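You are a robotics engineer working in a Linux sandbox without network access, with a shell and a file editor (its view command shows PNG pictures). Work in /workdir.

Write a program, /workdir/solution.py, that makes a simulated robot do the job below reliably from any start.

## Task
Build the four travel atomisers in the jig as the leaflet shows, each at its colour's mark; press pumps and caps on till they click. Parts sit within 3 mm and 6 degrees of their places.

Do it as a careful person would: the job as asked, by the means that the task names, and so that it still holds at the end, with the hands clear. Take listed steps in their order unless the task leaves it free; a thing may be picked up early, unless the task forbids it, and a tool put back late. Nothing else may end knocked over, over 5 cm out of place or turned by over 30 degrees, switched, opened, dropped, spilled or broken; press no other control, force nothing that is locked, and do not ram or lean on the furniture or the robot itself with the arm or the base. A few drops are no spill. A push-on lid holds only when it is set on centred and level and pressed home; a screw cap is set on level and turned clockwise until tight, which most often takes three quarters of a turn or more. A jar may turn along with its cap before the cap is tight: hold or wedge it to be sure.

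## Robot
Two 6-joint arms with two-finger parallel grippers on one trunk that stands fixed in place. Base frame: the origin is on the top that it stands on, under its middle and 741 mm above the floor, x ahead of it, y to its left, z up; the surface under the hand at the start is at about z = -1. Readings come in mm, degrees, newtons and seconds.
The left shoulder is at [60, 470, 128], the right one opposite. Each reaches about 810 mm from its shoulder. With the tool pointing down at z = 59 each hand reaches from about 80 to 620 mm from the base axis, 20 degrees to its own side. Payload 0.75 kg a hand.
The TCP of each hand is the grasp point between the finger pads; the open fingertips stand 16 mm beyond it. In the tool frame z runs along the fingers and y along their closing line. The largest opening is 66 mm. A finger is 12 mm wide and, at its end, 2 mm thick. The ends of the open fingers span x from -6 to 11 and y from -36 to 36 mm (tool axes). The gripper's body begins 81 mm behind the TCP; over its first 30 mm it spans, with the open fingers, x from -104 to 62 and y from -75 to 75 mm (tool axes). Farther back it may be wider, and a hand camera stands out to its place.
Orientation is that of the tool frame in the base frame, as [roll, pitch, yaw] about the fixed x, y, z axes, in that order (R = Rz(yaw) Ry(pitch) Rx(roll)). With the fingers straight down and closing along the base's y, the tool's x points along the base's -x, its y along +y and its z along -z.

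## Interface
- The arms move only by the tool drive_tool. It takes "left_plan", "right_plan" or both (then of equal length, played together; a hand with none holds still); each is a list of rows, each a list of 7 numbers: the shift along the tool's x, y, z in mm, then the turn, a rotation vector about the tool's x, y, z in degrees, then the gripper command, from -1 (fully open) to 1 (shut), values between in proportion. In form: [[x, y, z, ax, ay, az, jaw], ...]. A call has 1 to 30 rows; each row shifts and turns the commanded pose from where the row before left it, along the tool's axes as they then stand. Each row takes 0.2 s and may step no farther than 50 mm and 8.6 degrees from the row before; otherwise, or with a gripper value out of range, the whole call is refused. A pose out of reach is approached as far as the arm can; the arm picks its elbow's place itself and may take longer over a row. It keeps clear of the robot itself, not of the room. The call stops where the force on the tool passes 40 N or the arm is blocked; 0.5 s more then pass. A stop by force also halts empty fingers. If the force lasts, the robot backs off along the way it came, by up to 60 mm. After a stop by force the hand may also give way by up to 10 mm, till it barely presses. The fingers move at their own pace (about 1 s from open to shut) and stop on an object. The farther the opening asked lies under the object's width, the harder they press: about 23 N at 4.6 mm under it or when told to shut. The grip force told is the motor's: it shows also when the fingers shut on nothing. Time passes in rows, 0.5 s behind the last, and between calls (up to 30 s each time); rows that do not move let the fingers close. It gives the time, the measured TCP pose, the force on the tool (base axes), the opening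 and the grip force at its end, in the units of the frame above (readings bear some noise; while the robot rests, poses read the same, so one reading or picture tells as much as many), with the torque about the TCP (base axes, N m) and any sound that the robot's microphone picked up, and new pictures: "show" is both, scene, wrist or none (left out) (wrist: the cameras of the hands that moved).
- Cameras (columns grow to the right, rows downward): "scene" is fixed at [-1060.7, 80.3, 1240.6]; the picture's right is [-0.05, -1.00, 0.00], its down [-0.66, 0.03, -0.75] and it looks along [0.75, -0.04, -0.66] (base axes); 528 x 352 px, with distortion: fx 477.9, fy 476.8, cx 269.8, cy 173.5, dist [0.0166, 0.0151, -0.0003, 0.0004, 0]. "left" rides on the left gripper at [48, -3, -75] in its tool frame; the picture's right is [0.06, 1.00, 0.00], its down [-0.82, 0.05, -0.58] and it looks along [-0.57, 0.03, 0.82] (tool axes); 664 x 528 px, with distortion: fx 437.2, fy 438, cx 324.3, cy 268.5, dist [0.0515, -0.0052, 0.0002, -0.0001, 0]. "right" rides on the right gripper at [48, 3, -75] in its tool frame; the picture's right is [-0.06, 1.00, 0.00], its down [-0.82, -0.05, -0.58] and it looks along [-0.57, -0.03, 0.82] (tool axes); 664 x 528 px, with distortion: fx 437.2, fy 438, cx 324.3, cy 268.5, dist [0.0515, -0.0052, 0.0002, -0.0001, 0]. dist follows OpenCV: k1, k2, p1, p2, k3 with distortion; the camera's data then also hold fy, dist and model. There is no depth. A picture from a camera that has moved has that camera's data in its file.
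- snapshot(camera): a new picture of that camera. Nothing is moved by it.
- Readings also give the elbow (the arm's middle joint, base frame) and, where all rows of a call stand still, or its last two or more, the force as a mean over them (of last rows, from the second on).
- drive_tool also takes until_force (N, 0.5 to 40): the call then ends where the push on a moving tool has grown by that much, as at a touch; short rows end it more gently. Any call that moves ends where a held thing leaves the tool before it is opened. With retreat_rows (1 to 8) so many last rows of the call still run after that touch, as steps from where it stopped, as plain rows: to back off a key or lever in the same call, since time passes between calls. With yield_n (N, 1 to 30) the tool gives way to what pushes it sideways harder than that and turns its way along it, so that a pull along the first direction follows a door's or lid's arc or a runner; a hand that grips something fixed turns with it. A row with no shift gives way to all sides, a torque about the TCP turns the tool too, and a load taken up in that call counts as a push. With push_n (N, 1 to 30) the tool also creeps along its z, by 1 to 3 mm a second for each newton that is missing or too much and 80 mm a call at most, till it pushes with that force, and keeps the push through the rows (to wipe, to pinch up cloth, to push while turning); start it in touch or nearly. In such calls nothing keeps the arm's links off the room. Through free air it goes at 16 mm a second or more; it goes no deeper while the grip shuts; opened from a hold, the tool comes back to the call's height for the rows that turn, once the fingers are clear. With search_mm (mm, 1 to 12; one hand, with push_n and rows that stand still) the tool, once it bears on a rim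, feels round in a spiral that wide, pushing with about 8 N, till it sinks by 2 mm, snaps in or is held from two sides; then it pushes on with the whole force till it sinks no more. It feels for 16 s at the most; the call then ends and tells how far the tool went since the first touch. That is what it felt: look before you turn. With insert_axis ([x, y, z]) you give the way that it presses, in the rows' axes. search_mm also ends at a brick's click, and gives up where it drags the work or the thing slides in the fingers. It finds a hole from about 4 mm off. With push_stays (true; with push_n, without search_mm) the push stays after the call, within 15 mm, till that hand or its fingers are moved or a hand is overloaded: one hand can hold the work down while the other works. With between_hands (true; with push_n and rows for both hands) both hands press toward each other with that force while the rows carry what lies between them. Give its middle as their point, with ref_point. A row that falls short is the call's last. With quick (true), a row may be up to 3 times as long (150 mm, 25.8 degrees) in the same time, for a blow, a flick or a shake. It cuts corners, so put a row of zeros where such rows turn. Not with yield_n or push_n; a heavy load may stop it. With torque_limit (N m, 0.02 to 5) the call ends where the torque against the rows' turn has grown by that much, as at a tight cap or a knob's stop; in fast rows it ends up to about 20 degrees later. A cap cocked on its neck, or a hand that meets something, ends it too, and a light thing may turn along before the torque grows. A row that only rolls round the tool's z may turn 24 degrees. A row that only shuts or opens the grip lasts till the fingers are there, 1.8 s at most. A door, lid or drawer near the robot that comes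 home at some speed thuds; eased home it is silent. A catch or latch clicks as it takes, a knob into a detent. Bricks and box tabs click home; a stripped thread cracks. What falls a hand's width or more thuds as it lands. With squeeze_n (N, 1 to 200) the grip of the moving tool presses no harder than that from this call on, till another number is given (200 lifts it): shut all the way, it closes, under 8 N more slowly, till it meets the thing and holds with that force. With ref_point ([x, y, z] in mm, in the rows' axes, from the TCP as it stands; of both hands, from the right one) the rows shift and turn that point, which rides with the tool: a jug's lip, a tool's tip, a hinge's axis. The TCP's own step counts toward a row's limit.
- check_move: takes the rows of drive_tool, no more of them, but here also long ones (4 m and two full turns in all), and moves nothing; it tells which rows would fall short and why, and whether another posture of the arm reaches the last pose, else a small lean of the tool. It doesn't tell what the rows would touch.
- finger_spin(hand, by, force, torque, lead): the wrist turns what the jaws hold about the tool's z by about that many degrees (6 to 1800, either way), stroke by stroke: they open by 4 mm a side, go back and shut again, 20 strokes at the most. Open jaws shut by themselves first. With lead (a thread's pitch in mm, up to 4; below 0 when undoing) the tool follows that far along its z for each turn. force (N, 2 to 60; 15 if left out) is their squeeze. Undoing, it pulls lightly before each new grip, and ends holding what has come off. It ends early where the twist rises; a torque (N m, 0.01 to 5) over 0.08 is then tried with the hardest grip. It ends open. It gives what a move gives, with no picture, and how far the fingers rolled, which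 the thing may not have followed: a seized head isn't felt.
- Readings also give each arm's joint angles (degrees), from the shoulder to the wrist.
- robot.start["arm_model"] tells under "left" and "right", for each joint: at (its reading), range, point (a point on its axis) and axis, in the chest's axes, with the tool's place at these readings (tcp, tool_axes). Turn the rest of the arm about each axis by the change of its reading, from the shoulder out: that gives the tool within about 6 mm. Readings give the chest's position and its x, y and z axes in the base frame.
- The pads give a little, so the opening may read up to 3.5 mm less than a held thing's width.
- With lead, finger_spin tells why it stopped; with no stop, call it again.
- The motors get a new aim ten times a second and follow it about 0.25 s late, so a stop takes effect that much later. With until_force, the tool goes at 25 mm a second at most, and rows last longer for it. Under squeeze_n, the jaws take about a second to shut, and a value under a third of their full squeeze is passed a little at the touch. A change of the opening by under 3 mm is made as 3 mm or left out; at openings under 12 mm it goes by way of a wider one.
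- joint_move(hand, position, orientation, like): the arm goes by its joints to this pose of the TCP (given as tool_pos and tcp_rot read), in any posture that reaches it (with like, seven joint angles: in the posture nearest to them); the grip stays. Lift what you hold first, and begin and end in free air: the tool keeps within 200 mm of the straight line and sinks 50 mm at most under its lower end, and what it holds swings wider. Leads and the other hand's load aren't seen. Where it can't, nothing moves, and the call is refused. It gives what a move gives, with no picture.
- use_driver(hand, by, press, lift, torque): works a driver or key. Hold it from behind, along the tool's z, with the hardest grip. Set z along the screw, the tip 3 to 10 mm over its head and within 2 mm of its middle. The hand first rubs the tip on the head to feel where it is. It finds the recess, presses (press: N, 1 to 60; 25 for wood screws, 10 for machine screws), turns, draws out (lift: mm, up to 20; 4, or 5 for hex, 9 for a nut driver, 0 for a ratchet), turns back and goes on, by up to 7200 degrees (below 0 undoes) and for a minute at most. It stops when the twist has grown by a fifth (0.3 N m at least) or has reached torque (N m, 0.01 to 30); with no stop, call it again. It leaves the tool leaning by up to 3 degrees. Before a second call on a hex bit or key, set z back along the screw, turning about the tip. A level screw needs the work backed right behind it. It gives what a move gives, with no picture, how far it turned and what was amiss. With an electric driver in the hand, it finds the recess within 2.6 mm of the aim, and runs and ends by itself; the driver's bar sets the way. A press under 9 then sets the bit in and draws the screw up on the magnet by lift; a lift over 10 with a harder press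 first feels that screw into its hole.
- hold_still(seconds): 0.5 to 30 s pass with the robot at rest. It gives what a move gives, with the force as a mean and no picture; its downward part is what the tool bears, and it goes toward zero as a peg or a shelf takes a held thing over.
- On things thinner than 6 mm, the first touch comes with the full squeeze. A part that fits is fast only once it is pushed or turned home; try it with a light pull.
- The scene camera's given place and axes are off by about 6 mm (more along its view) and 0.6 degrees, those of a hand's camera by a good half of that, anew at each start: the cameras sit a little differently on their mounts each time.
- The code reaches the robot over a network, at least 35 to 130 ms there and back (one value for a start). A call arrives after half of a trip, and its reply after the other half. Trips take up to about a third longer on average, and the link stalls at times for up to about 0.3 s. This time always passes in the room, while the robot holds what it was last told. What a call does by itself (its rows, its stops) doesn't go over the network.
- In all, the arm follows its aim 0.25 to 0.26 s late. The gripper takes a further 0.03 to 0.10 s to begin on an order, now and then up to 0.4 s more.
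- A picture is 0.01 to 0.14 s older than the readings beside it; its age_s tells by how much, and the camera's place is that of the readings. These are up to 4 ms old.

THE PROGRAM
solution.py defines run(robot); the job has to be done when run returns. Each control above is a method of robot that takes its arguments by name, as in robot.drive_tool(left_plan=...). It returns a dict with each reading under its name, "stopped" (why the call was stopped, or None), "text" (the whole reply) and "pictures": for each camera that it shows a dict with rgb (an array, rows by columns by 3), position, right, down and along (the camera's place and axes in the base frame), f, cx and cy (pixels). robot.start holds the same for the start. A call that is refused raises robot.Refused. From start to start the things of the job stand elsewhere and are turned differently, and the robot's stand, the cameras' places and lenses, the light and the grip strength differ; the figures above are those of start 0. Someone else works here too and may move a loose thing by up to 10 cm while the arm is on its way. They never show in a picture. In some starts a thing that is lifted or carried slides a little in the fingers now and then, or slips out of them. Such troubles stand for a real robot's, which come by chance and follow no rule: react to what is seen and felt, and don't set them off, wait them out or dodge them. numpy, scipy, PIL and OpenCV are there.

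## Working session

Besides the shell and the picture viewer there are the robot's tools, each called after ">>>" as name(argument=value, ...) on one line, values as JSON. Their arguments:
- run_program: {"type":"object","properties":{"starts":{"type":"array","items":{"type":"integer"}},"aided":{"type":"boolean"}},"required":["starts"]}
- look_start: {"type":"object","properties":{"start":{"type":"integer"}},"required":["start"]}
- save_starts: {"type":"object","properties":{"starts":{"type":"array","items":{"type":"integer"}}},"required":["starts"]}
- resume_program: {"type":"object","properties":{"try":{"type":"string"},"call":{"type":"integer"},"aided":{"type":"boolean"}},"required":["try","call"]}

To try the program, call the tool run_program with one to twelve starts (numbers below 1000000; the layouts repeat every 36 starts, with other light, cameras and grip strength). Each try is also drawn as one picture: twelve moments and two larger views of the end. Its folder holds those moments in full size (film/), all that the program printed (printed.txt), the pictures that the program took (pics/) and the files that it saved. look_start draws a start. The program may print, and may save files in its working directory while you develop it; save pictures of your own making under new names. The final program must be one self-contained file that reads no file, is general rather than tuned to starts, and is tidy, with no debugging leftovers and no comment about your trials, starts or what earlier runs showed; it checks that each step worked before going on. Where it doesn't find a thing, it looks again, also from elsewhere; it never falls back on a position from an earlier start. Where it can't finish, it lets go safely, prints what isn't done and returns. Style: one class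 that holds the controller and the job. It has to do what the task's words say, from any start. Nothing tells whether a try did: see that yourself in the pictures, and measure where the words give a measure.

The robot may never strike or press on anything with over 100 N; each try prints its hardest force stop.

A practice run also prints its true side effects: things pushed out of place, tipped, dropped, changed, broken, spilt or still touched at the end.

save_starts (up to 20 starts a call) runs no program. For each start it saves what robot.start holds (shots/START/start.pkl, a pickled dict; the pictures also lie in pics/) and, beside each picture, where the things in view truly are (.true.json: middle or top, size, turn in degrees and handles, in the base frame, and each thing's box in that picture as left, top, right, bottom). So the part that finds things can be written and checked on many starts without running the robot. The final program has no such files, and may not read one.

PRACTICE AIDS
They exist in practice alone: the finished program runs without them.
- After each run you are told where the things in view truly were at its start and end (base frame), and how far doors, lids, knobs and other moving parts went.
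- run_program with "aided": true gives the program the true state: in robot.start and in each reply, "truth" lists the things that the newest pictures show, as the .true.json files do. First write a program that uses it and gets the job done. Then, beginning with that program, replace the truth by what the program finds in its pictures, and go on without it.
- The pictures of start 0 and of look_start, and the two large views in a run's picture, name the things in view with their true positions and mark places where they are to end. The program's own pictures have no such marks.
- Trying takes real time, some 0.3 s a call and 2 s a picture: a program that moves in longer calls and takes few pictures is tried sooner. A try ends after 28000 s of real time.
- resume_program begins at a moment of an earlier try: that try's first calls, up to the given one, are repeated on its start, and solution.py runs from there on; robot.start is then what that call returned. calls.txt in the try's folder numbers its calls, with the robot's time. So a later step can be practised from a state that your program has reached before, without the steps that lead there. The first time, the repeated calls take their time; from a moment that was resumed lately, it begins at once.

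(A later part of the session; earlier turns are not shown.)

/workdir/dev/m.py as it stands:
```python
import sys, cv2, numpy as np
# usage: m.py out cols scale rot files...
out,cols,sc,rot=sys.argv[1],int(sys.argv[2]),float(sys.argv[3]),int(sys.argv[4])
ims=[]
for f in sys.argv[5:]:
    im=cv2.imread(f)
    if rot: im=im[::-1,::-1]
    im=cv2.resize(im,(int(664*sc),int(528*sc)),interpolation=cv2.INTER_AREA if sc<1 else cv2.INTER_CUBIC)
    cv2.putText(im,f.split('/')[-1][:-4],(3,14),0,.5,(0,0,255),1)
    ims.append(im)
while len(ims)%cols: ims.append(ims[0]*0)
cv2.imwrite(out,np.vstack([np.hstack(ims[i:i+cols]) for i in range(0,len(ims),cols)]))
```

View /workdir/dev/a.png

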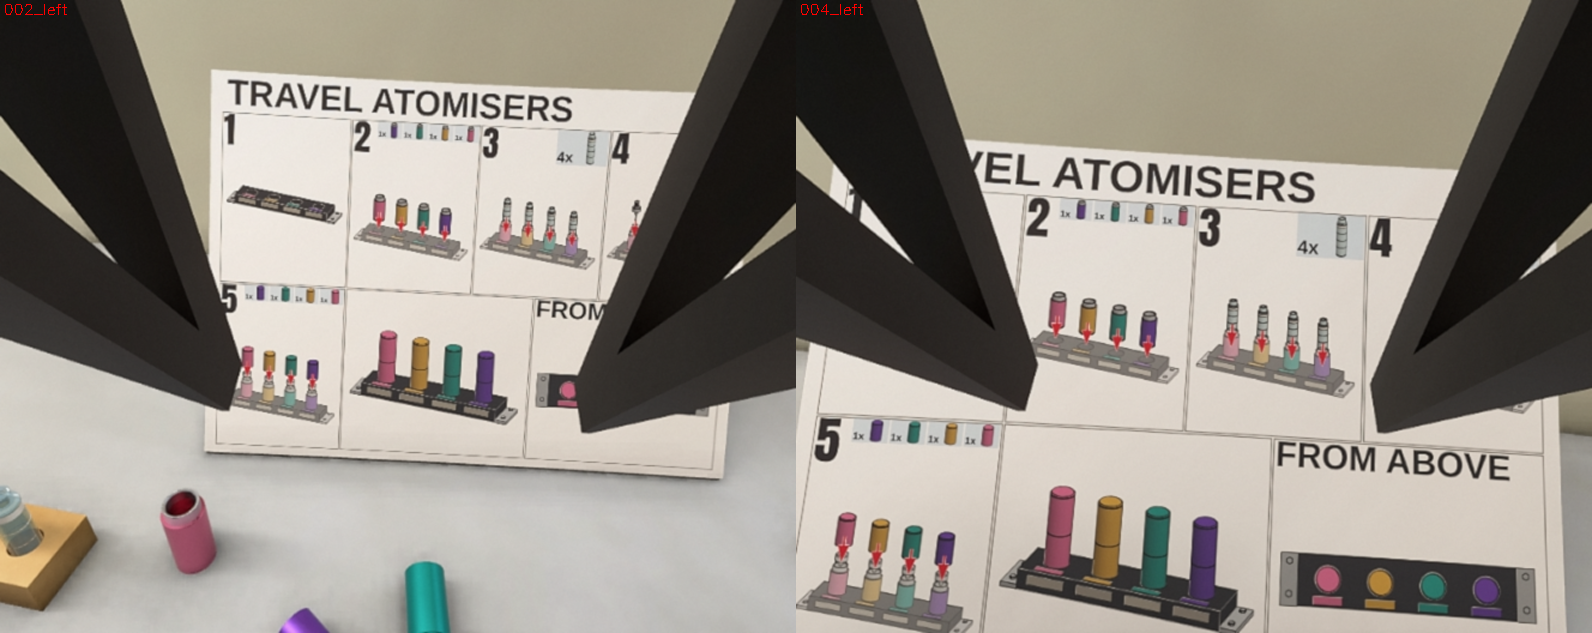

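View /workdir/dev/b.png

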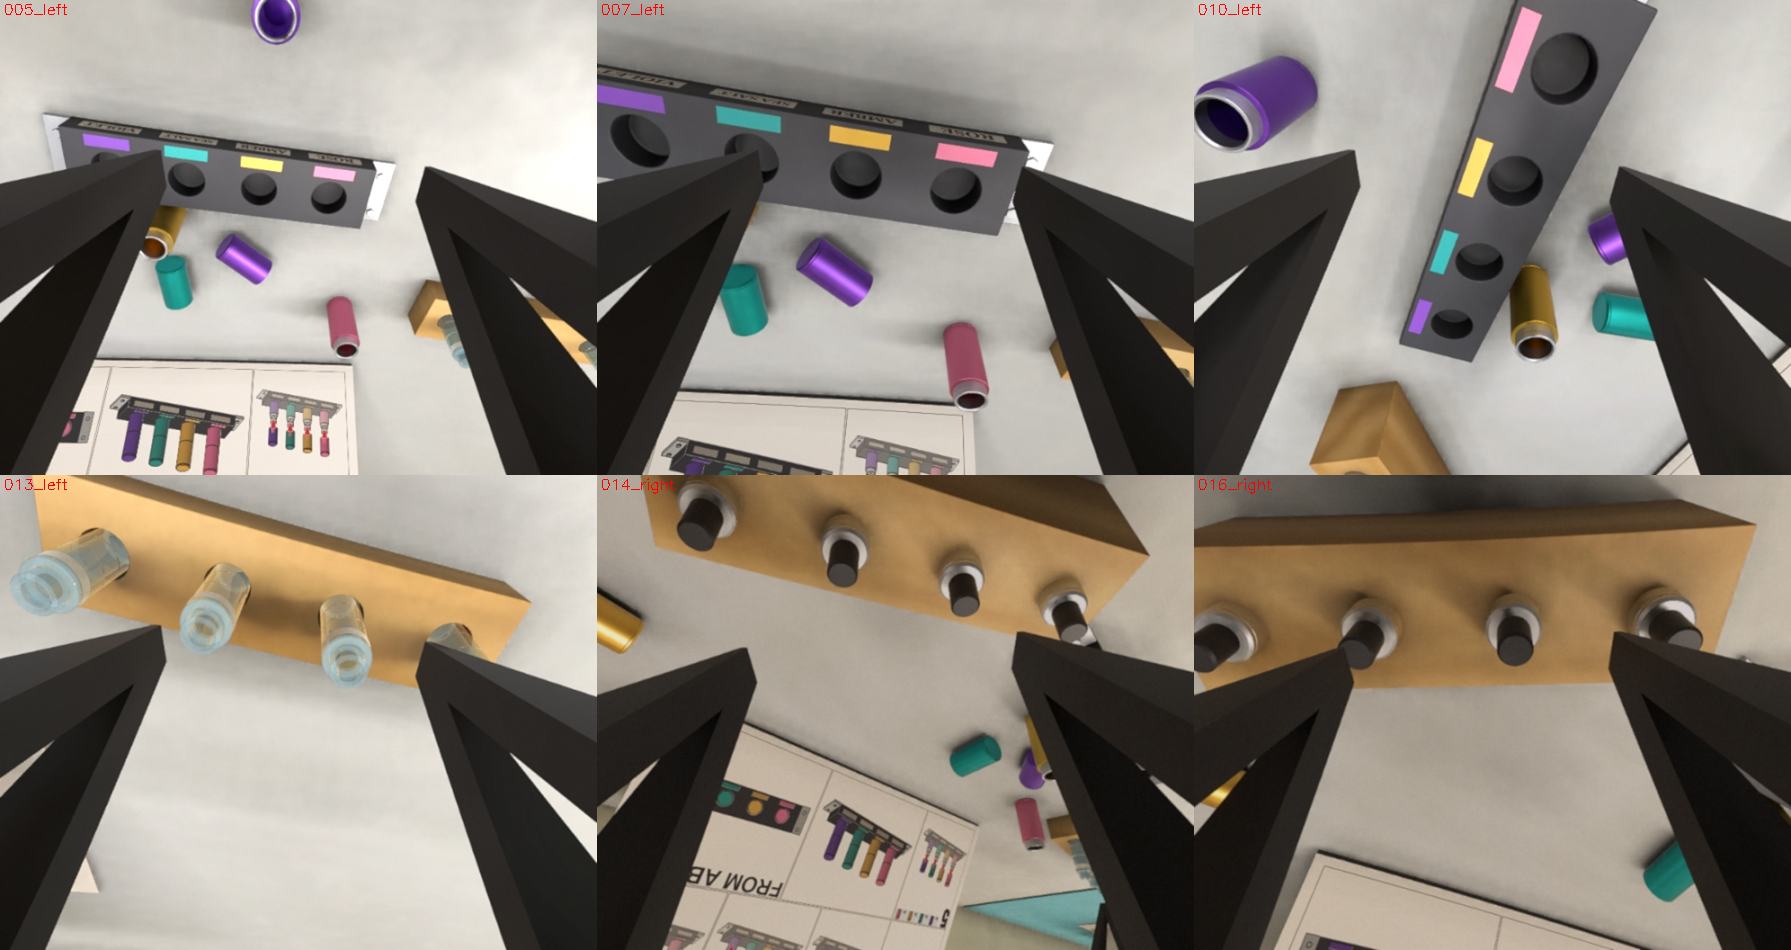

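```bash
cd /workdir
cat > dev/lib.py <<'E'
import numpy as np, pickle, time, cv2
from scipy.spatial.transform import Rotation as Rot
DOWN=np.diag([-1.,1,-1])
def Rx(a): c,s=np.cos(np.radians(a)),np.sin(np.radians(a)); return np.array([[1,0,0],[0,c,-s],[0,s,c]])
def Ry(a): c,s=np.cos(np.radians(a)),np.sin(np.radians(a)); return np.array([[c,0,s],[0,1,0],[-s,0,c]])
def Rz(a): c,s=np.cos(np.radians(a)),np.sin(np.radians(a)); return np.array([[c,-s,0],[s,c,0],[0,0,1]])
def rv(R): return Rot.from_matrix(R).as_rotvec(degrees=True)
def Rv(v): return cv2.Rodrigues(np.radians(np.asarray(v,float)))[0]
SG={'left':-1,'right':1}
LO=np.array([-175,-104,2,-175,-105,-175.]);HI=np.array([175,70,178,175,126,175.])
A,B,F,W=59.55,300.,300.,199.7
def fk(h,q):
    s=SG[h];p=np.array([60,-470.*s,128]);R=Rz(s*q[0])@Ry(q[1]);p=p+R@[A,0,B]
    R=R@Ry(q[2]);p=p+R[:,2]*F;R=R@Rz(s*q[3])@Ry(q[4])@Rz(s*q[5])
    return p+R[:,2]*W,R
def ik(h,p,R):
    s=SG[h];w=p-R[:,2]*W-[60,-470.*s,128];hd=np.degrees(np.arctan2(w[1],w[0]));r=np.hypot(*w[:2]);d=np.hypot(r,w[2]);U=np.hypot(A,B)
    if d>=U+F: return None
    a0=np.degrees(np.arctan2(A,B))
    e=np.degrees(np.arccos((d*d-U*U-F*F)/(2*U*F)));b=np.degrees(np.arccos((d*d+U*U-F*F)/(2*U*d)))
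    q2=np.degrees(np.arctan2(r,w[2]))-b-a0;q3=e+a0
    M=(Rz(hd)@Ry(q2+q3)).T@R
    return np.array([s*hd,q2,q3,s*np.degrees(np.arctan2(M[1,2],M[0,2])),np.degrees(np.arccos(np.clip(M[2,2],-1,1))),s*np.degrees(np.arctan2(M[2,1],-M[2,0]))])
def ok(q,m=4): return q is not None and (q>LO+m).all() and (q<HI-m).all() and q[2]>25 and q[4]>15
class C:
    def __init__(s,robot):
        s.robot=robot; s.r=robot.start; s.log=[]
        s.cmd={h:s.pose(h) for h in('left','right')}
        s.jaw={'left':-1,'right':-1}
    def pose(s,h):
        return np.array(s.r[h+'_tool_pos']),Rot.from_euler('xyz',s.r[h+'_tcp_rot'],degrees=True).as_matrix()
    def q(s,h): return ik(h,*s.pose(h))
    def send(s,h,poses,show=None,**kw):
        for k in range(0,len(poses),30):
            rows=[];p0,R0=s.cmd[h]
            for p,R in poses[k:k+30]:
                rows.append([float(v) for v in (*(R0.T@(p-p0)),*rv(R0.T@R),s.jaw[h])]);p0,R0=p,R
            if show and k+30>=len(poses): kw['show']=show
            s.r=s.robot.drive_tool(**{h+'_plan':rows},**kw);s.cmd[h]=(p0,R0)
            s.log.append(dict(h=h,cmd=s.cmd[h],qc=ik(h,p0,R0),q=s.q(h),r=s.r,n=len(rows)))
            if s.r['stopped']: print('STOP',s.r['stopped']);break
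    def goq(s,h,q,show=None,hold=0,n=None,**kw):
        q0=ik(h,*s.cmd[h]);n=n or 1
        while True:
            P=[fk(h,q0+(q-q0)*t) for t in np.linspace(0,1,n+1)]
            if all(np.linalg.norm(a[0]-b[0])<40 and np.linalg.norm(rv(a[1].T@b[1]))<8.4 for a,b in zip(P,P[1:])): break
            n+=1
        s.send(h,P[1:]+P[-1:]*hold,show,**kw)
    def go(s,h,p,R,show=None,hold=0,step=30,**kw):
        p0,R0=s.cmd[h];p=np.array(p,float);v=rv(R0.T@R)
        n=int(max(1,np.ceil(np.linalg.norm(p-p0)/step),np.ceil(np.linalg.norm(v)/8)))
        P=[(p0+(p-p0)*t,R0@Rv(v*t)) for t in np.linspace(0,1,n+1)]
        s.send(h,P[1:]+P[-1:]*hold,show,**kw)
    def save(s): pickle.dump(s.log,open('log.pkl','wb'))
E
cat > solution.py <<'E'
import sys; sys.path.insert(0,'/workdir/dev')
from lib import *
def run(robot):
    c=C(robot); rng=np.random.default_rng(0)
    J=np.array([235,75,20.])
    park={'left':[330,400,250],'right':[330,-400,250]}
    c.go('right',park['right'],DOWN)
    for h in ('left','right'):
        n=0
        while n<36:
            az=rng.uniform(-180,180);tilt=rng.uniform(-30,35)
            R=Rz(az)@Ry(tilt)@Rx(rng.normal()*8)@DOWN
            d=rng.uniform(190,300)
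            dirc=R@np.array([-np.sin(np.radians(20)),0,np.cos(np.radians(20))])
            p=J+rng.normal(size=3)*[5,20,0]-dirc*d-R@[48,0,-75]
            q=ik(h,p,R)
            if not ok(q) or p[2]<110 or abs(q[5])>150: continue
            body=np.array([p+R@[x,y,z] for x in(-104,62) for y in(-75,75) for z in(-81,-140)]+[p-R[:,2]*200])
            if body[:,0].min()<60 or body[:,0].max()>440: continue
            c.goq(h,q,'wrist',hold=3);n+=1
            if n%12==0:
                for k in range(4):
                    c.goq(h,q+rng.choice([-1,1],6)*np.array([4,2,2,8,8,10]));c.goq(h,q,'wrist',hold=3)
        c.goq(h,ik(h,np.array([300,-200.*SG[h],230]),DOWN))
        c.goq(h,ik(h,np.array([330,-450.*SG[h],150]),DOWN))
        for j in (-1,-.5,0,.5,1):
            c.jaw[h]=j;c.goq(h,ik(h,*c.cmd[h]),'wrist',hold=3)
        c.jaw[h]=-1
        c.goq(h,ik(h,np.array([300,-100.*SG[h],170]),DOWN))
        q0=ik(h,*c.cmd[h])
        for k in range(40):
            c.goq(h,q0+rng.normal(size=6)*np.array([.7,.7,.7,1.2,1.2,1.2])*rng.choice([.5,1,2]),hold=int(rng.choice([0,0,3])))
        c.go(h,park[h],DOWN)
    c.go('left',[300,120,200],DOWN)
    c.goq('right',ik('right',np.array([280,-130,260.]),Rz(85)@Ry(-55)@DOWN),'wrist',hold=2)
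    c.go('left',[300,120,200],Rz(-90)@DOWN);c.goq('right',ik('right',*c.cmd['right']),'wrist')
    c.go('left',[300,120,200],Rz(-179)@DOWN);c.goq('right',ik('right',*c.cmd['right']),'wrist')
    c.save()
E
python3 -c "
import sys; sys.path.insert(0,'dev')
from lib import *
for s in (0,1,2):
  d=pickle.load(open(f'shots/{s}/start.pkl','rb'))
  for h in SG:
    q=np.delete(d['arm_model'][h]['at'],2);p,R=fk(h,q);print((p-d[h+'_tool_pos']).round(2),(ik(h,p,R)-q).round(3),rv(R.T@Rot.from_euler('xyz',d[h+'_tcp_rot'],degrees=True).as_matrix()).round(2))
for r in pickle.load(open('runs/004_start0/log.pkl','rb')):
    h='left';print((ik(h,np.array(r[h+'_tool_pos']),Rot.from_euler('xyz',r[h+'_tcp_rot'],degrees=True).as_matrix())-np.delete(r[h+'_joint angles'],2)).round(2))
print(set(str({k:v for k,v in pickle.load(open(f'shots/{s}/start.pkl','rb'))['pictures'][h].items() if k in('f','fy','cx','cy','dist')}) for s in range(36) for h in SG))
"
```

```text
[-0.3   0.11 -0.01] [ 0.  0.  0. -0.  0.  0.] [ 0.04 -0.04 -0.07]
[0.07 0.01 0.06] [-0.  0. -0. -0.  0. -0.] [ 0.05 -0.03  0.11]
[ 0.14 -0.28  0.1 ] [ 0. -0.  0.  0.  0.  0.] [-0.03 -0.04 -0.05]
[-0.24 -0.18 -0.22] [ 0.  0. -0. -0.  0.  0.] [-0.04 -0.04  0.03]
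[-0.   -0.15 -0.08] [ 0. -0. -0. -0.  0. -0.] [-0.03 -0.07 -0.04]
[ 0.03 -0.08 -0.07] [ 0. -0. -0.  0.  0.  0.] [-0.03 -0.01  0.05]
[-0.   -0.02 -0.03 -0.   -0.02  0.01]
[-0.01 -0.06  0.1   0.   -0.07  0.01]
[ 0.   -0.   -0.02  0.01 -0.02  0.06]
[-0.04  0.2  -0.37 -0.12  0.19 -0.09]
[-0.02  0.02 -0.01 -0.06 -0.08  0.01]
[ 0.   -0.02  0.03 -0.04 -0.05  0.09]
[-0.04 -0.03 -0.06 -0.04  0.04  0.04]
[-0.04 -0.03 -0.06 -0.04  0.04  0.04]
[ 0.07  0.03  0.1  -0.05 -0.05  0.08]
[-0.01 -0.    0.01 -0.03 -0.07  0.03]
[-0.01  0.05  0.02  0.01  0.03  0.03]
[ 0.05 -0.05  0.09 -0.05 -0.15  0.17]
[ 0.04 -0.03  0.07 -0.05 -0.14  0.16]
{"{'f': 437.2, 'cx': 324.3, 'cy': 268.5, 'fy': 438.0, 'dist': array([ 0.0515, -0.0052,  0.0002, -0.0001,  0.    ])}"}
```

>>> run_program(starts=[0], aided=true)

```text
start 0: the program ran to its end; ended at 496 s after 229 calls; force stops 0; side effects: none; picture: runs/005_start0/film.png
truly, at the start (base frame, mm): pink shell middle [370.0, 182.0, 28.0], turned -75.0 degrees; glass vial middle [373.0, 422.0, 39.0], turned -97.0 degrees; gold shell middle [274.0, 24.0, 28.0], turned 26.0 degrees; glass vial middle [367.0, 374.0, 39.0], turned -97.0 degrees; teal shell middle [31.0, 163.0, 28.0], turned -152.0 degrees; glass vial middle [361.0, 326.0, 39.0], turned -97.0 degrees; purple shell middle [122.0, 101.0, 28.0], turned -63.0 degrees; glass vial middle [356.0, 279.0, 39.0], turned -97.0 degrees; spray pump middle [199.0, -144.0, 44.0], turned -59.0 degrees; pink cap middle [66.0, -256.0, 12.0], turned -15.0 degrees; spray pump middle [224.0, -186.0, 44.0], turned -59.0 degrees; gold cap middle [422.0, -279.0, 12.0], turned -151.0 degrees; spray pump middle [248.0, -227.0, 44.0], turned -59.0 degrees; teal cap middle [343.0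, 24.0, 12.0], turned -49.0 degrees; spray pump middle [273.0, -268.0, 44.0], turned -59.0 degrees; purple cap middle [311.0, 86.0, 12.0], turned -4.0 degrees
truly, at the end (base frame, mm): pink shell middle [370.0, 182.0, 28.0], turned -75.0 degrees; glass vial middle [373.0, 422.0, 39.0], turned -97.0 degrees; gold shell middle [274.0, 24.0, 28.0], turned 26.0 degrees; glass vial middle [367.0, 374.0, 39.0], turned -97.0 degrees; teal shell middle [31.0, 163.0, 28.0], turned -152.0 degrees; glass vial middle [361.0, 326.0, 39.0], turned -97.0 degrees; purple shell middle [122.0, 101.0, 28.0], turned -63.0 degrees; glass vial middle [356.0, 279.0, 39.0], turned -97.0 degrees; spray pump middle [199.0, -144.0, 44.0], turned -59.0 degrees; pink cap middle [66.0, -256.0, 12.0], turned -15.0 degrees; spray pump middle [224.0, -186.0, 44.0], turned -59.0 degrees; gold cap middle [422.0, -279.0, 12.0], turned -151.0 degrees; spray pump middle [248.0, -227.0, 44.0], turned -59.0 degrees; teal cap middle [343.0, 24.0, 12.0], turned -49.0 degrees; spray pump middle [273.0, -268.0, 44.0], turned -59.0 degrees; purple cap middle [311.0, 86.0, 12.0], turned -4.0 degrees
```

```bash
cd /workdir; df -h . | tail -1; cat > dev/v.py <<'E'
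import sys, cv2, numpy as np, pickle
def mont(ims,out,cols=3,sc=1.,labels=None):
    o=[]
    for i,im in enumerate(ims):
        im=np.ascontiguousarray(im[:,:,::-1]) if im.ndim==3 else cv2.cvtColor(im,cv2.COLOR_GRAY2BGR)
        im=cv2.resize(im,None,fx=sc,fy=sc,interpolation=cv2.INTER_AREA if sc<1 else cv2.INTER_CUBIC)
        cv2.putText(im,str(labels[i] if labels is not None else i),(3,14),0,.5,(0,0,255),1);o.append(im)
    H=max(i.shape[0] for i in o);W=max(i.shape[1] for i in o)
    o=[np.pad(i,((0,H-i.shape[0]),(0,W-i.shape[1]),(0,0))) for i in o]
    while len(o)%cols:o.append(o[0]*0)
    cv2.imwrite(out,np.vstack([np.hstack(o[i:i+cols]) for i in range(0,len(o),cols)]))
E
cd dev; python3 -c "
from v import *
L=pickle.load(open('../runs/005_start0/log.pkl','rb'))
P=[l['r']['pictures'][l['h']]['rgb'] for l in L if l['r'].get('pictures')]
print(len(P))
mont(P[48:53]+P[-4:],'a.png',3,.8)
mont(P[:12]+P[53:65],'b.png',6,.42)
"
```

```text
/dev/vda        252G  1.7G   80G   3% /
109
```

View /workdir/dev/a.png

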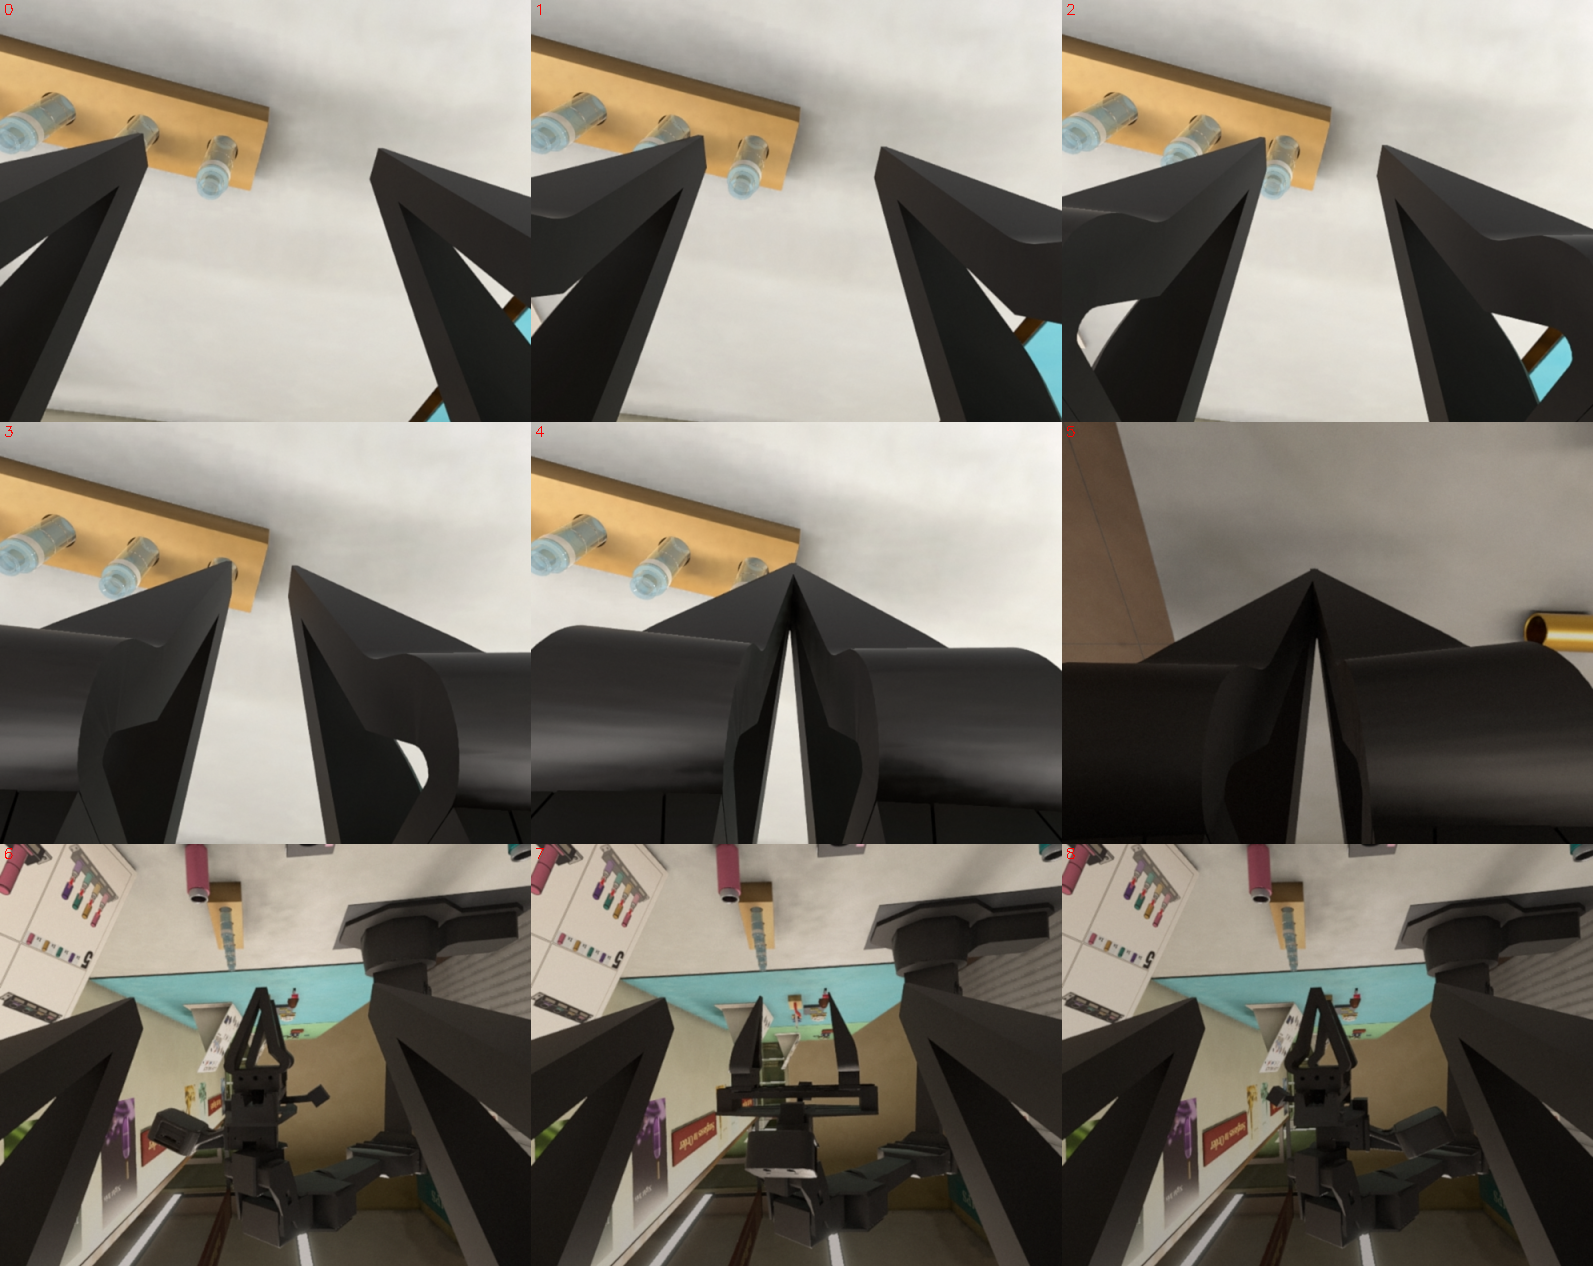

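View /workdir/dev/b.png

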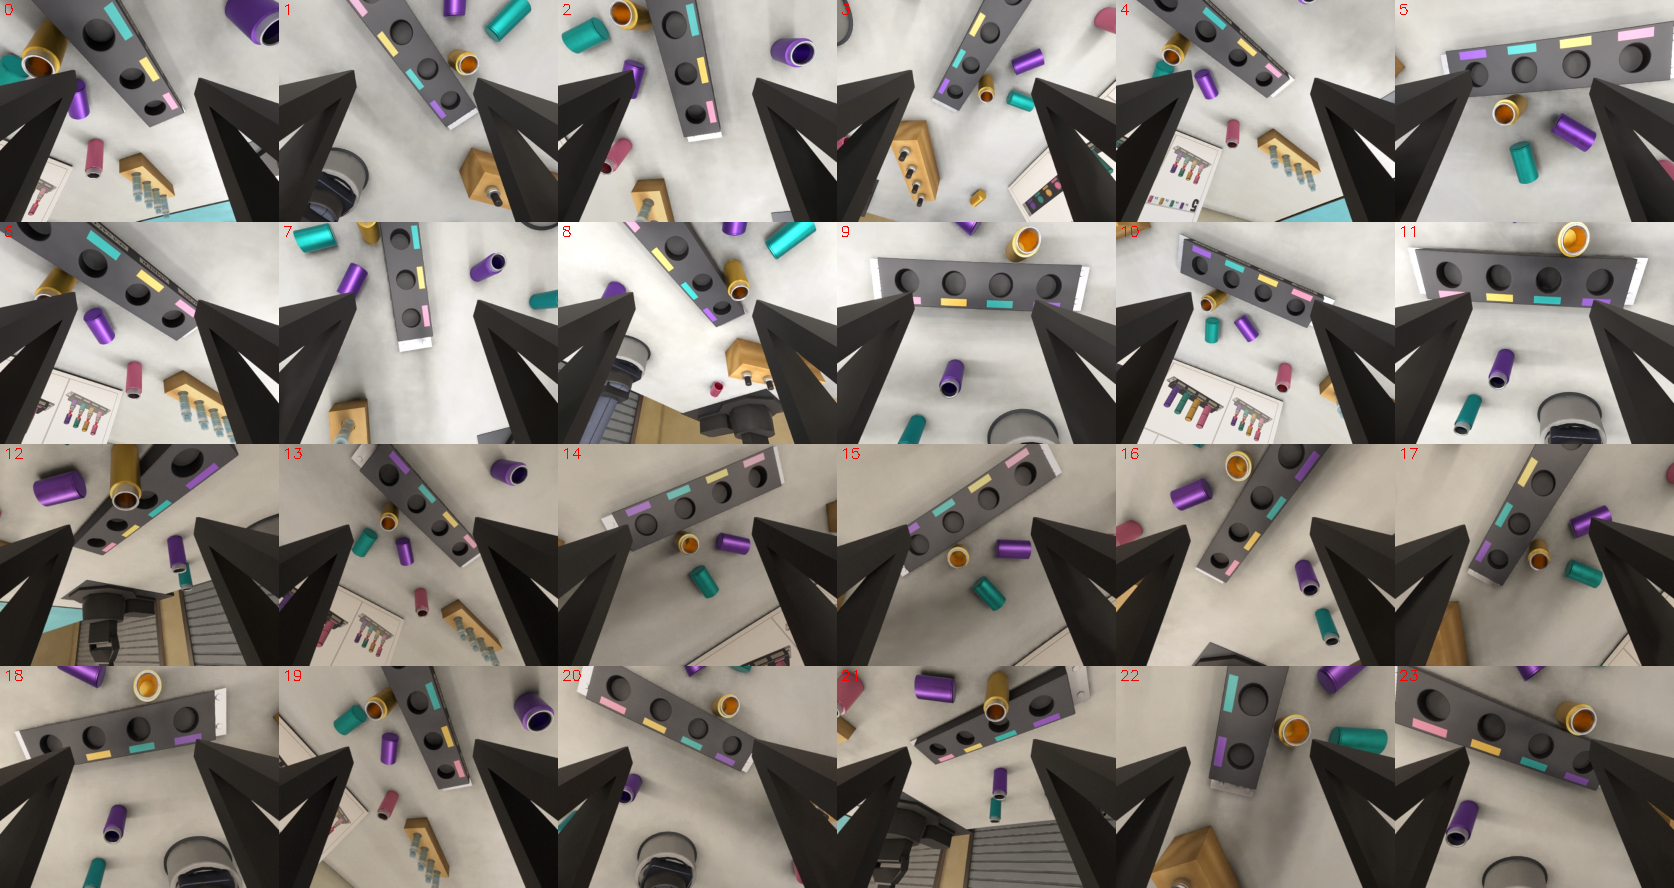

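```bash
cd /workdir/dev; python3 -c "import matplotlib; print(matplotlib.__version__)"; pip list 2>/dev/null | head -40; python3 -c "
from lib import *
np.set_printoptions(linewidth=200,suppress=True,precision=2,floatmode='fixed',sign=' ')
L=pickle.load(open('../runs/005_start0/log.pkl','rb'))
for i in list(range(1,14))+list(range(69,100)):
    l=L[i];a=L[i-1]
    print(i,l['n'],'dc',l['qc']-a['qc'] if i>60 else np.sign(l['qc']-a['qc']).astype(int),'dq',l['q']-a['q'] if i>60 else '','e',l['q']-l['qc'])
print([l['r']['left_grip_width'] for l in L[61:70]])
"
```

```text
1 13 dc [ 1  1 -1 -1 -1  1] dq  e [ 0.23 -0.01  0.61 -0.52 -0.09  0.35]
2 26 dc [-1 -1  1 -1  1 -1] dq  e [ 0.33  1.76 -0.05 -0.43 -0.11  0.52]
3 29 dc [-1 -1  1  1 -1  1] dq  e [ 0.49  1.19 -0.07 -0.77  0.15  0.20]
4 20 dc [-1  1 -1 -1  1 -1] dq  e [ 0.36 -0.72  0.90 -0.52 -0.29  0.64]
5 16 dc [ 1  1 -1 -1  1  1] dq  e [ 0.22 -0.47  0.94 -0.62 -0.24  0.10]
6 11 dc [-1  1 -1  1 -1 -1] dq  e [ 0.21 -0.31  0.20 -0.65  0.46  0.37]
7 11 dc [ 1 -1  1 -1 -1  1] dq  e [-0.07  1.81 -0.55 -0.38  0.46  0.11]
8 11 dc [-1 -1  1  1 -1  1] dq  e [ 0.39  0.77 -0.10 -0.76 -0.03  0.19]
9 29 dc [ 1  1 -1 -1  1 -1] dq  e [ 0.27 -0.70  0.73 -0.63 -0.16  1.03]
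10 11 dc [ 1  1  1 -1 -1 -1] dq  e [ 0.24 -0.25 -0.06 -0.58  0.50  0.85]
11 28 dc [-1 -1  1  1 -1  1] dq  e [ 0.35  1.05 -0.28 -0.70  0.25 -0.12]
12 27 dc [ 1  1 -1 -1  1 -1] dq  e [ 0.26 -0.15  0.48 -0.60 -0.04  0.76]
13 2 dc [ 1  1  1  1 -1 -1] dq  e [ 0.21 -0.28 -0.17 -1.14  0.49  1.07]
69 11 dc [ 52.79  31.01 -41.66  -0.00  10.65  52.79] dq [ 52.81  30.06 -40.91  -0.67  10.36  52.82] e [ 0.16 -0.73  0.94 -0.42 -0.12  0.20]
70 1 dc [ 0.09  0.60  0.08  0.96 -0.61  0.43] dq [ 0.27  0.85 -0.39  0.41  0.03  0.73] e [ 0.34 -0.48  0.48 -0.98  0.51  0.49]
71 4 dc [-0.96 -0.48 -0.31 -3.25  1.76 -0.86] dq [-0.82  0.04 -0.48 -2.42  1.39 -0.68] e [ 0.48  0.04  0.30 -0.14  0.15  0.68]
72 1 dc [ 0.61 -0.03  1.28  2.09 -0.58  2.08] dq [ 0.27  0.00  0.30  1.52 -0.16  1.51] e [ 0.14  0.07 -0.68 -0.70  0.57  0.11]
73 4 dc [ 1.76 -0.76  0.02  0.06  2.01 -4.06] dq [ 1.65 -0.02  0.53  0.27  1.15 -3.81] e [ 0.04  0.82 -0.17 -0.50 -0.29  0.36]
74 1 dc [-1.05  0.60 -1.21  0.19 -2.99  3.21] dq [-0.49 -0.01 -0.16  0.07 -2.46  3.15] e [ 0.59  0.21  0.87 -0.61  0.25  0.30]
75 4 dc [-0.65  0.55 -0.02 -1.97 -1.67  0.22] dq [-0.86 -0.01 -0.37 -1.77 -1.53  0.15] e [ 0.39 -0.36  0.51 -0.40  0.39  0.23]
76 1 dc [ 0.66 -1.55 -0.24  1.97  0.58 -0.24] dq [ 0.34  0.10 -0.36  1.62  0.31 -0.06] e [ 0.06  1.30  0.40 -0.75  0.12  0.40]
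77 1 dc [-1.90 -1.06 -1.80  0.08 -1.27 -4.06] dq [-1.33 -1.03 -1.24  0.07 -0.85 -3.82] e [ 0.63  1.33  0.97 -0.76  0.54  0.64]
78 2 dc [ 2.25  2.22  2.46  0.01  3.25  2.47] dq [ 1.74  0.28  1.32  0.16  2.47  1.80] e [ 0.12 -0.62 -0.17 -0.60 -0.24 -0.03]
79 1 dc [-0.43 -0.12 -0.54 -1.73 -1.09 -1.05] dq [-0.11  0.40 -0.14 -1.59 -0.25 -0.44] e [ 0.44 -0.10  0.22 -0.46  0.60  0.58]
80 1 dc [-1.20  0.36  1.36  3.77  0.74  2.93] dq [-1.13  0.49  0.10  3.37  0.54  2.33] e [ 0.52  0.03 -1.04 -0.86  0.40 -0.02]
81 1 dc [-0.13 -2.71 -1.05 -6.41 -0.88  0.39] dq [-0.34 -0.94  0.09 -5.77 -0.69  0.57] e [ 0.31  1.80  0.10 -0.23  0.59  0.17]
82 5 dc [ 1.01  4.11  0.46  5.48  2.94  2.70] dq [ 0.63  1.85 -0.00  5.02  2.28  2.24] e [-0.08 -0.46 -0.36 -0.69 -0.07 -0.30]
83 4 dc [ 0.82 -1.78 -0.89 -0.88 -2.90 -4.85] dq [ 0.99  0.08 -0.16 -0.58 -2.13 -4.21] e [ 0.10  1.39  0.36 -0.40  0.70  0.34]
84 1 dc [-4.07  0.19 -1.39 -0.64  4.21 -0.56] dq [-3.84  0.01 -1.15 -0.53  3.32 -0.64] e [ 0.33  1.21  0.60 -0.29 -0.18  0.26]
85 1 dc [ 3.69  0.04  2.11  0.04 -3.03  0.84] dq [ 3.44 -0.11  1.21 -0.08 -2.37  0.80] e [ 0.08  1.07 -0.30 -0.41  0.47  0.22]
86 1 dc [-0.06 -0.61  0.20  3.08 -2.47 -0.49] dq [ 0.21 -0.13  0.22  2.60 -2.60  0.14] e [ 0.36  1.55 -0.27 -0.89  0.35  0.85]
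87 1 dc [-0.62  2.04 -1.95 -2.07  1.66  1.24] dq [-0.57  0.10 -1.27 -1.34  1.37  0.39] e [ 0.41 -0.40  0.42 -0.16  0.06  0.00]
88 1 dc [-0.65 -2.38  2.39 -0.44  0.49 -0.39] dq [-0.52 -0.40  1.43 -0.53  0.53  0.12] e [ 0.54  1.58 -0.55 -0.24  0.10  0.51]
89 1 dc [ 0.45  0.40 -0.52 -0.26  0.38 -0.31] dq [ 0.20 -0.09  0.16 -0.52  0.19  0.05] e [ 0.29  1.09  0.13 -0.50 -0.09  0.88]
90 1 dc [ 0.53  0.52 -0.26 -0.57 -1.63 -0.28] dq [ 0.50  0.02 -0.01 -0.37 -1.32 -0.64] e [ 0.26  0.60  0.39 -0.30  0.23  0.52]
91 4 dc [ 1.70 -0.65 -0.61  2.97  0.72 -2.47] dq [ 1.63  0.07 -0.54  2.68  0.64 -2.46] e [ 0.19  1.32  0.46 -0.58  0.15  0.53]
92 4 dc [-1.49 -1.28  0.20 -2.32  0.98  3.30] dq [-1.15 -1.10  0.00 -2.37  1.02  2.88] e [ 0.52  1.49  0.26 -0.64  0.19  0.11]
93 1 dc [-0.37  1.86  0.13 -0.40  0.17 -0.75] dq [-0.53 -0.01  0.02  0.05 -0.09 -0.44] e [ 0.36 -0.39  0.16 -0.19 -0.08  0.43]
94 1 dc [-2.80  0.65  1.25  1.54  1.45  1.63] dq [-2.67  0.56  0.70  0.95  1.43  1.50] e [ 0.50 -0.48 -0.39 -0.78 -0.10  0.31]
95 1 dc [ 3.18 -0.94 -0.33 -1.73 -3.96 -0.04] dq [ 2.74  0.02  0.02 -1.19 -2.87  0.01] e [ 0.07  0.48 -0.05 -0.24  0.98  0.35]
96 1 dc [-1.68  0.04 -1.79 -0.50  1.87 -4.00] dq [-1.24  0.04 -1.38 -0.57  1.03 -3.70] e [ 0.50  0.47  0.36 -0.31  0.15  0.66]
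97 2 dc [-0.71 -0.65 -0.70 -1.63 -4.24  5.91] dq [-0.75  0.05 -0.84 -1.65 -3.64  5.27] e [ 0.46  1.18  0.22 -0.34  0.75  0.02]
98 4 dc [ 1.38  0.59  1.43  2.13  3.26 -2.47] dq [ 1.16 -0.03  0.99  1.62  2.45 -2.05] e [ 0.24  0.56 -0.21 -0.84 -0.06  0.45]
99 1 dc [ 0.83  0.39  0.72 -0.67  1.91  0.31] dq [ 0.73 -0.03  0.68 -0.24  1.80  0.15] e [ 0.14  0.14 -0.25 -0.40 -0.17  0.29]
[66.0, 66.0, 66.0, 66.0, 50.0, 33.0, 17.0, 0.0, 65.6]Traceback (most recent call last):
  File "<string>", line 1, in <module>
    import matplotlib; print(matplotlib.__version__)
    ^^^^^^^^^^^^^^^^^
ModuleNotFoundError: No module named 'matplotlib'
```

```bash
cd /workdir/dev; cat > vis.py <<'E'
from lib import *
from v import mont
from scipy.optimize import least_squares
from scipy import ndimage as ndi
np.set_printoptions(linewidth=200,suppress=True,precision=2,sign=' ')
K=np.array([437.2,438.,324.3,268.5]);D=np.array([0.0515,-0.0052,0.0002,-0.0001,0])
def T(p,R): M=np.eye(4);M[:3,:3]=R;M[:3,3]=p;return M
def X(v): return T(v[:3],Rv(v[3:6]))
def iX(M): return np.r_[M[:3,3],rv(M[:3,:3])]
inv=np.linalg.inv
def ap(M,P): return P@M[:3,:3].T+M[:3,3]
def camT(pic):
    R=np.array([pic['right'],pic['down'],pic['along']]).T;u,_,v=np.linalg.svd(R);return T(pic['position'],u@v)
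def proj(P,K=K,D=D):
    x=P[...,0]/P[...,2];y=P[...,1]/P[...,2];r=np.minimum(x*x+y*y,3);g=1+D[0]*r+D[1]*r*r
    return np.stack([K[0]*(x*g+2*D[2]*x*y+D[3]*(r+2*x*x))+K[2],K[1]*(y*g+D[2]*(r+2*y*y)+2*D[3]*x*y)+K[3]],-1)
def rays(uv):
    n=cv2.undistortPoints(np.asarray(uv,float).reshape(-1,1,2),np.array([[K[0],0,K[2]],[0,K[1],K[3]],[0,0,1]]),D).reshape(-1,2)
    return np.c_[n,np.ones(len(n))]
def samp(im,uv):
    uv=uv.astype(np.float32);return cv2.remap(im,uv[...,0],uv[...,1],cv2.INTER_LINEAR)
E
python3 -c "
from vis import *
L=[l for l in pickle.load(open('../runs/005_start0/log.pkl','rb')) if l['r'].get('pictures')]
o=[]
for i in (5,9,11,3,53+2,53+8):
    pic=L[i]['r']['pictures'][L[i]['h']]
    x,y=np.meshgrid(np.arange(320,160,-.4),np.arange(230,-90,-.4),indexing='ij')
    o.append(samp(pic['rgb'],proj(ap(inv(camT(pic)),np.stack([x,y,x*0+18],-1)))))
    o[-1][::125]=255;o[-1][:,::125]=255
mont(o,'a.png',2)
for l in L[::30]:
    h=l['h'];print(h,(inv(T(*fk(h,l['q'])))@camT(l['r']['pictures'][h]))[:3].round(4).tolist())
"
```

```text
left [[0.0599, -0.8171, -0.5733, 48.0733], [0.9982, 0.0493, 0.034, -2.7956], [0.0005, -0.5744, 0.8186, -74.4908]]
left [[0.0588, -0.8169, -0.5738, 48.2246], [0.9983, 0.0488, 0.0329, -2.4042], [0.0011, -0.5748, 0.8183, -74.6764]]
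right [[-0.0601, -0.8175, -0.5728, 48.4687], [0.9982, -0.0487, -0.0353, 2.4436], [0.001, -0.5739, 0.819, -75.1729]]
right [[-0.0593, -0.8177, -0.5726, 48.2826], [0.9982, -0.0484, -0.0341, 2.3266], [0.0002, -0.5736, 0.8191, -75.2998]]
```

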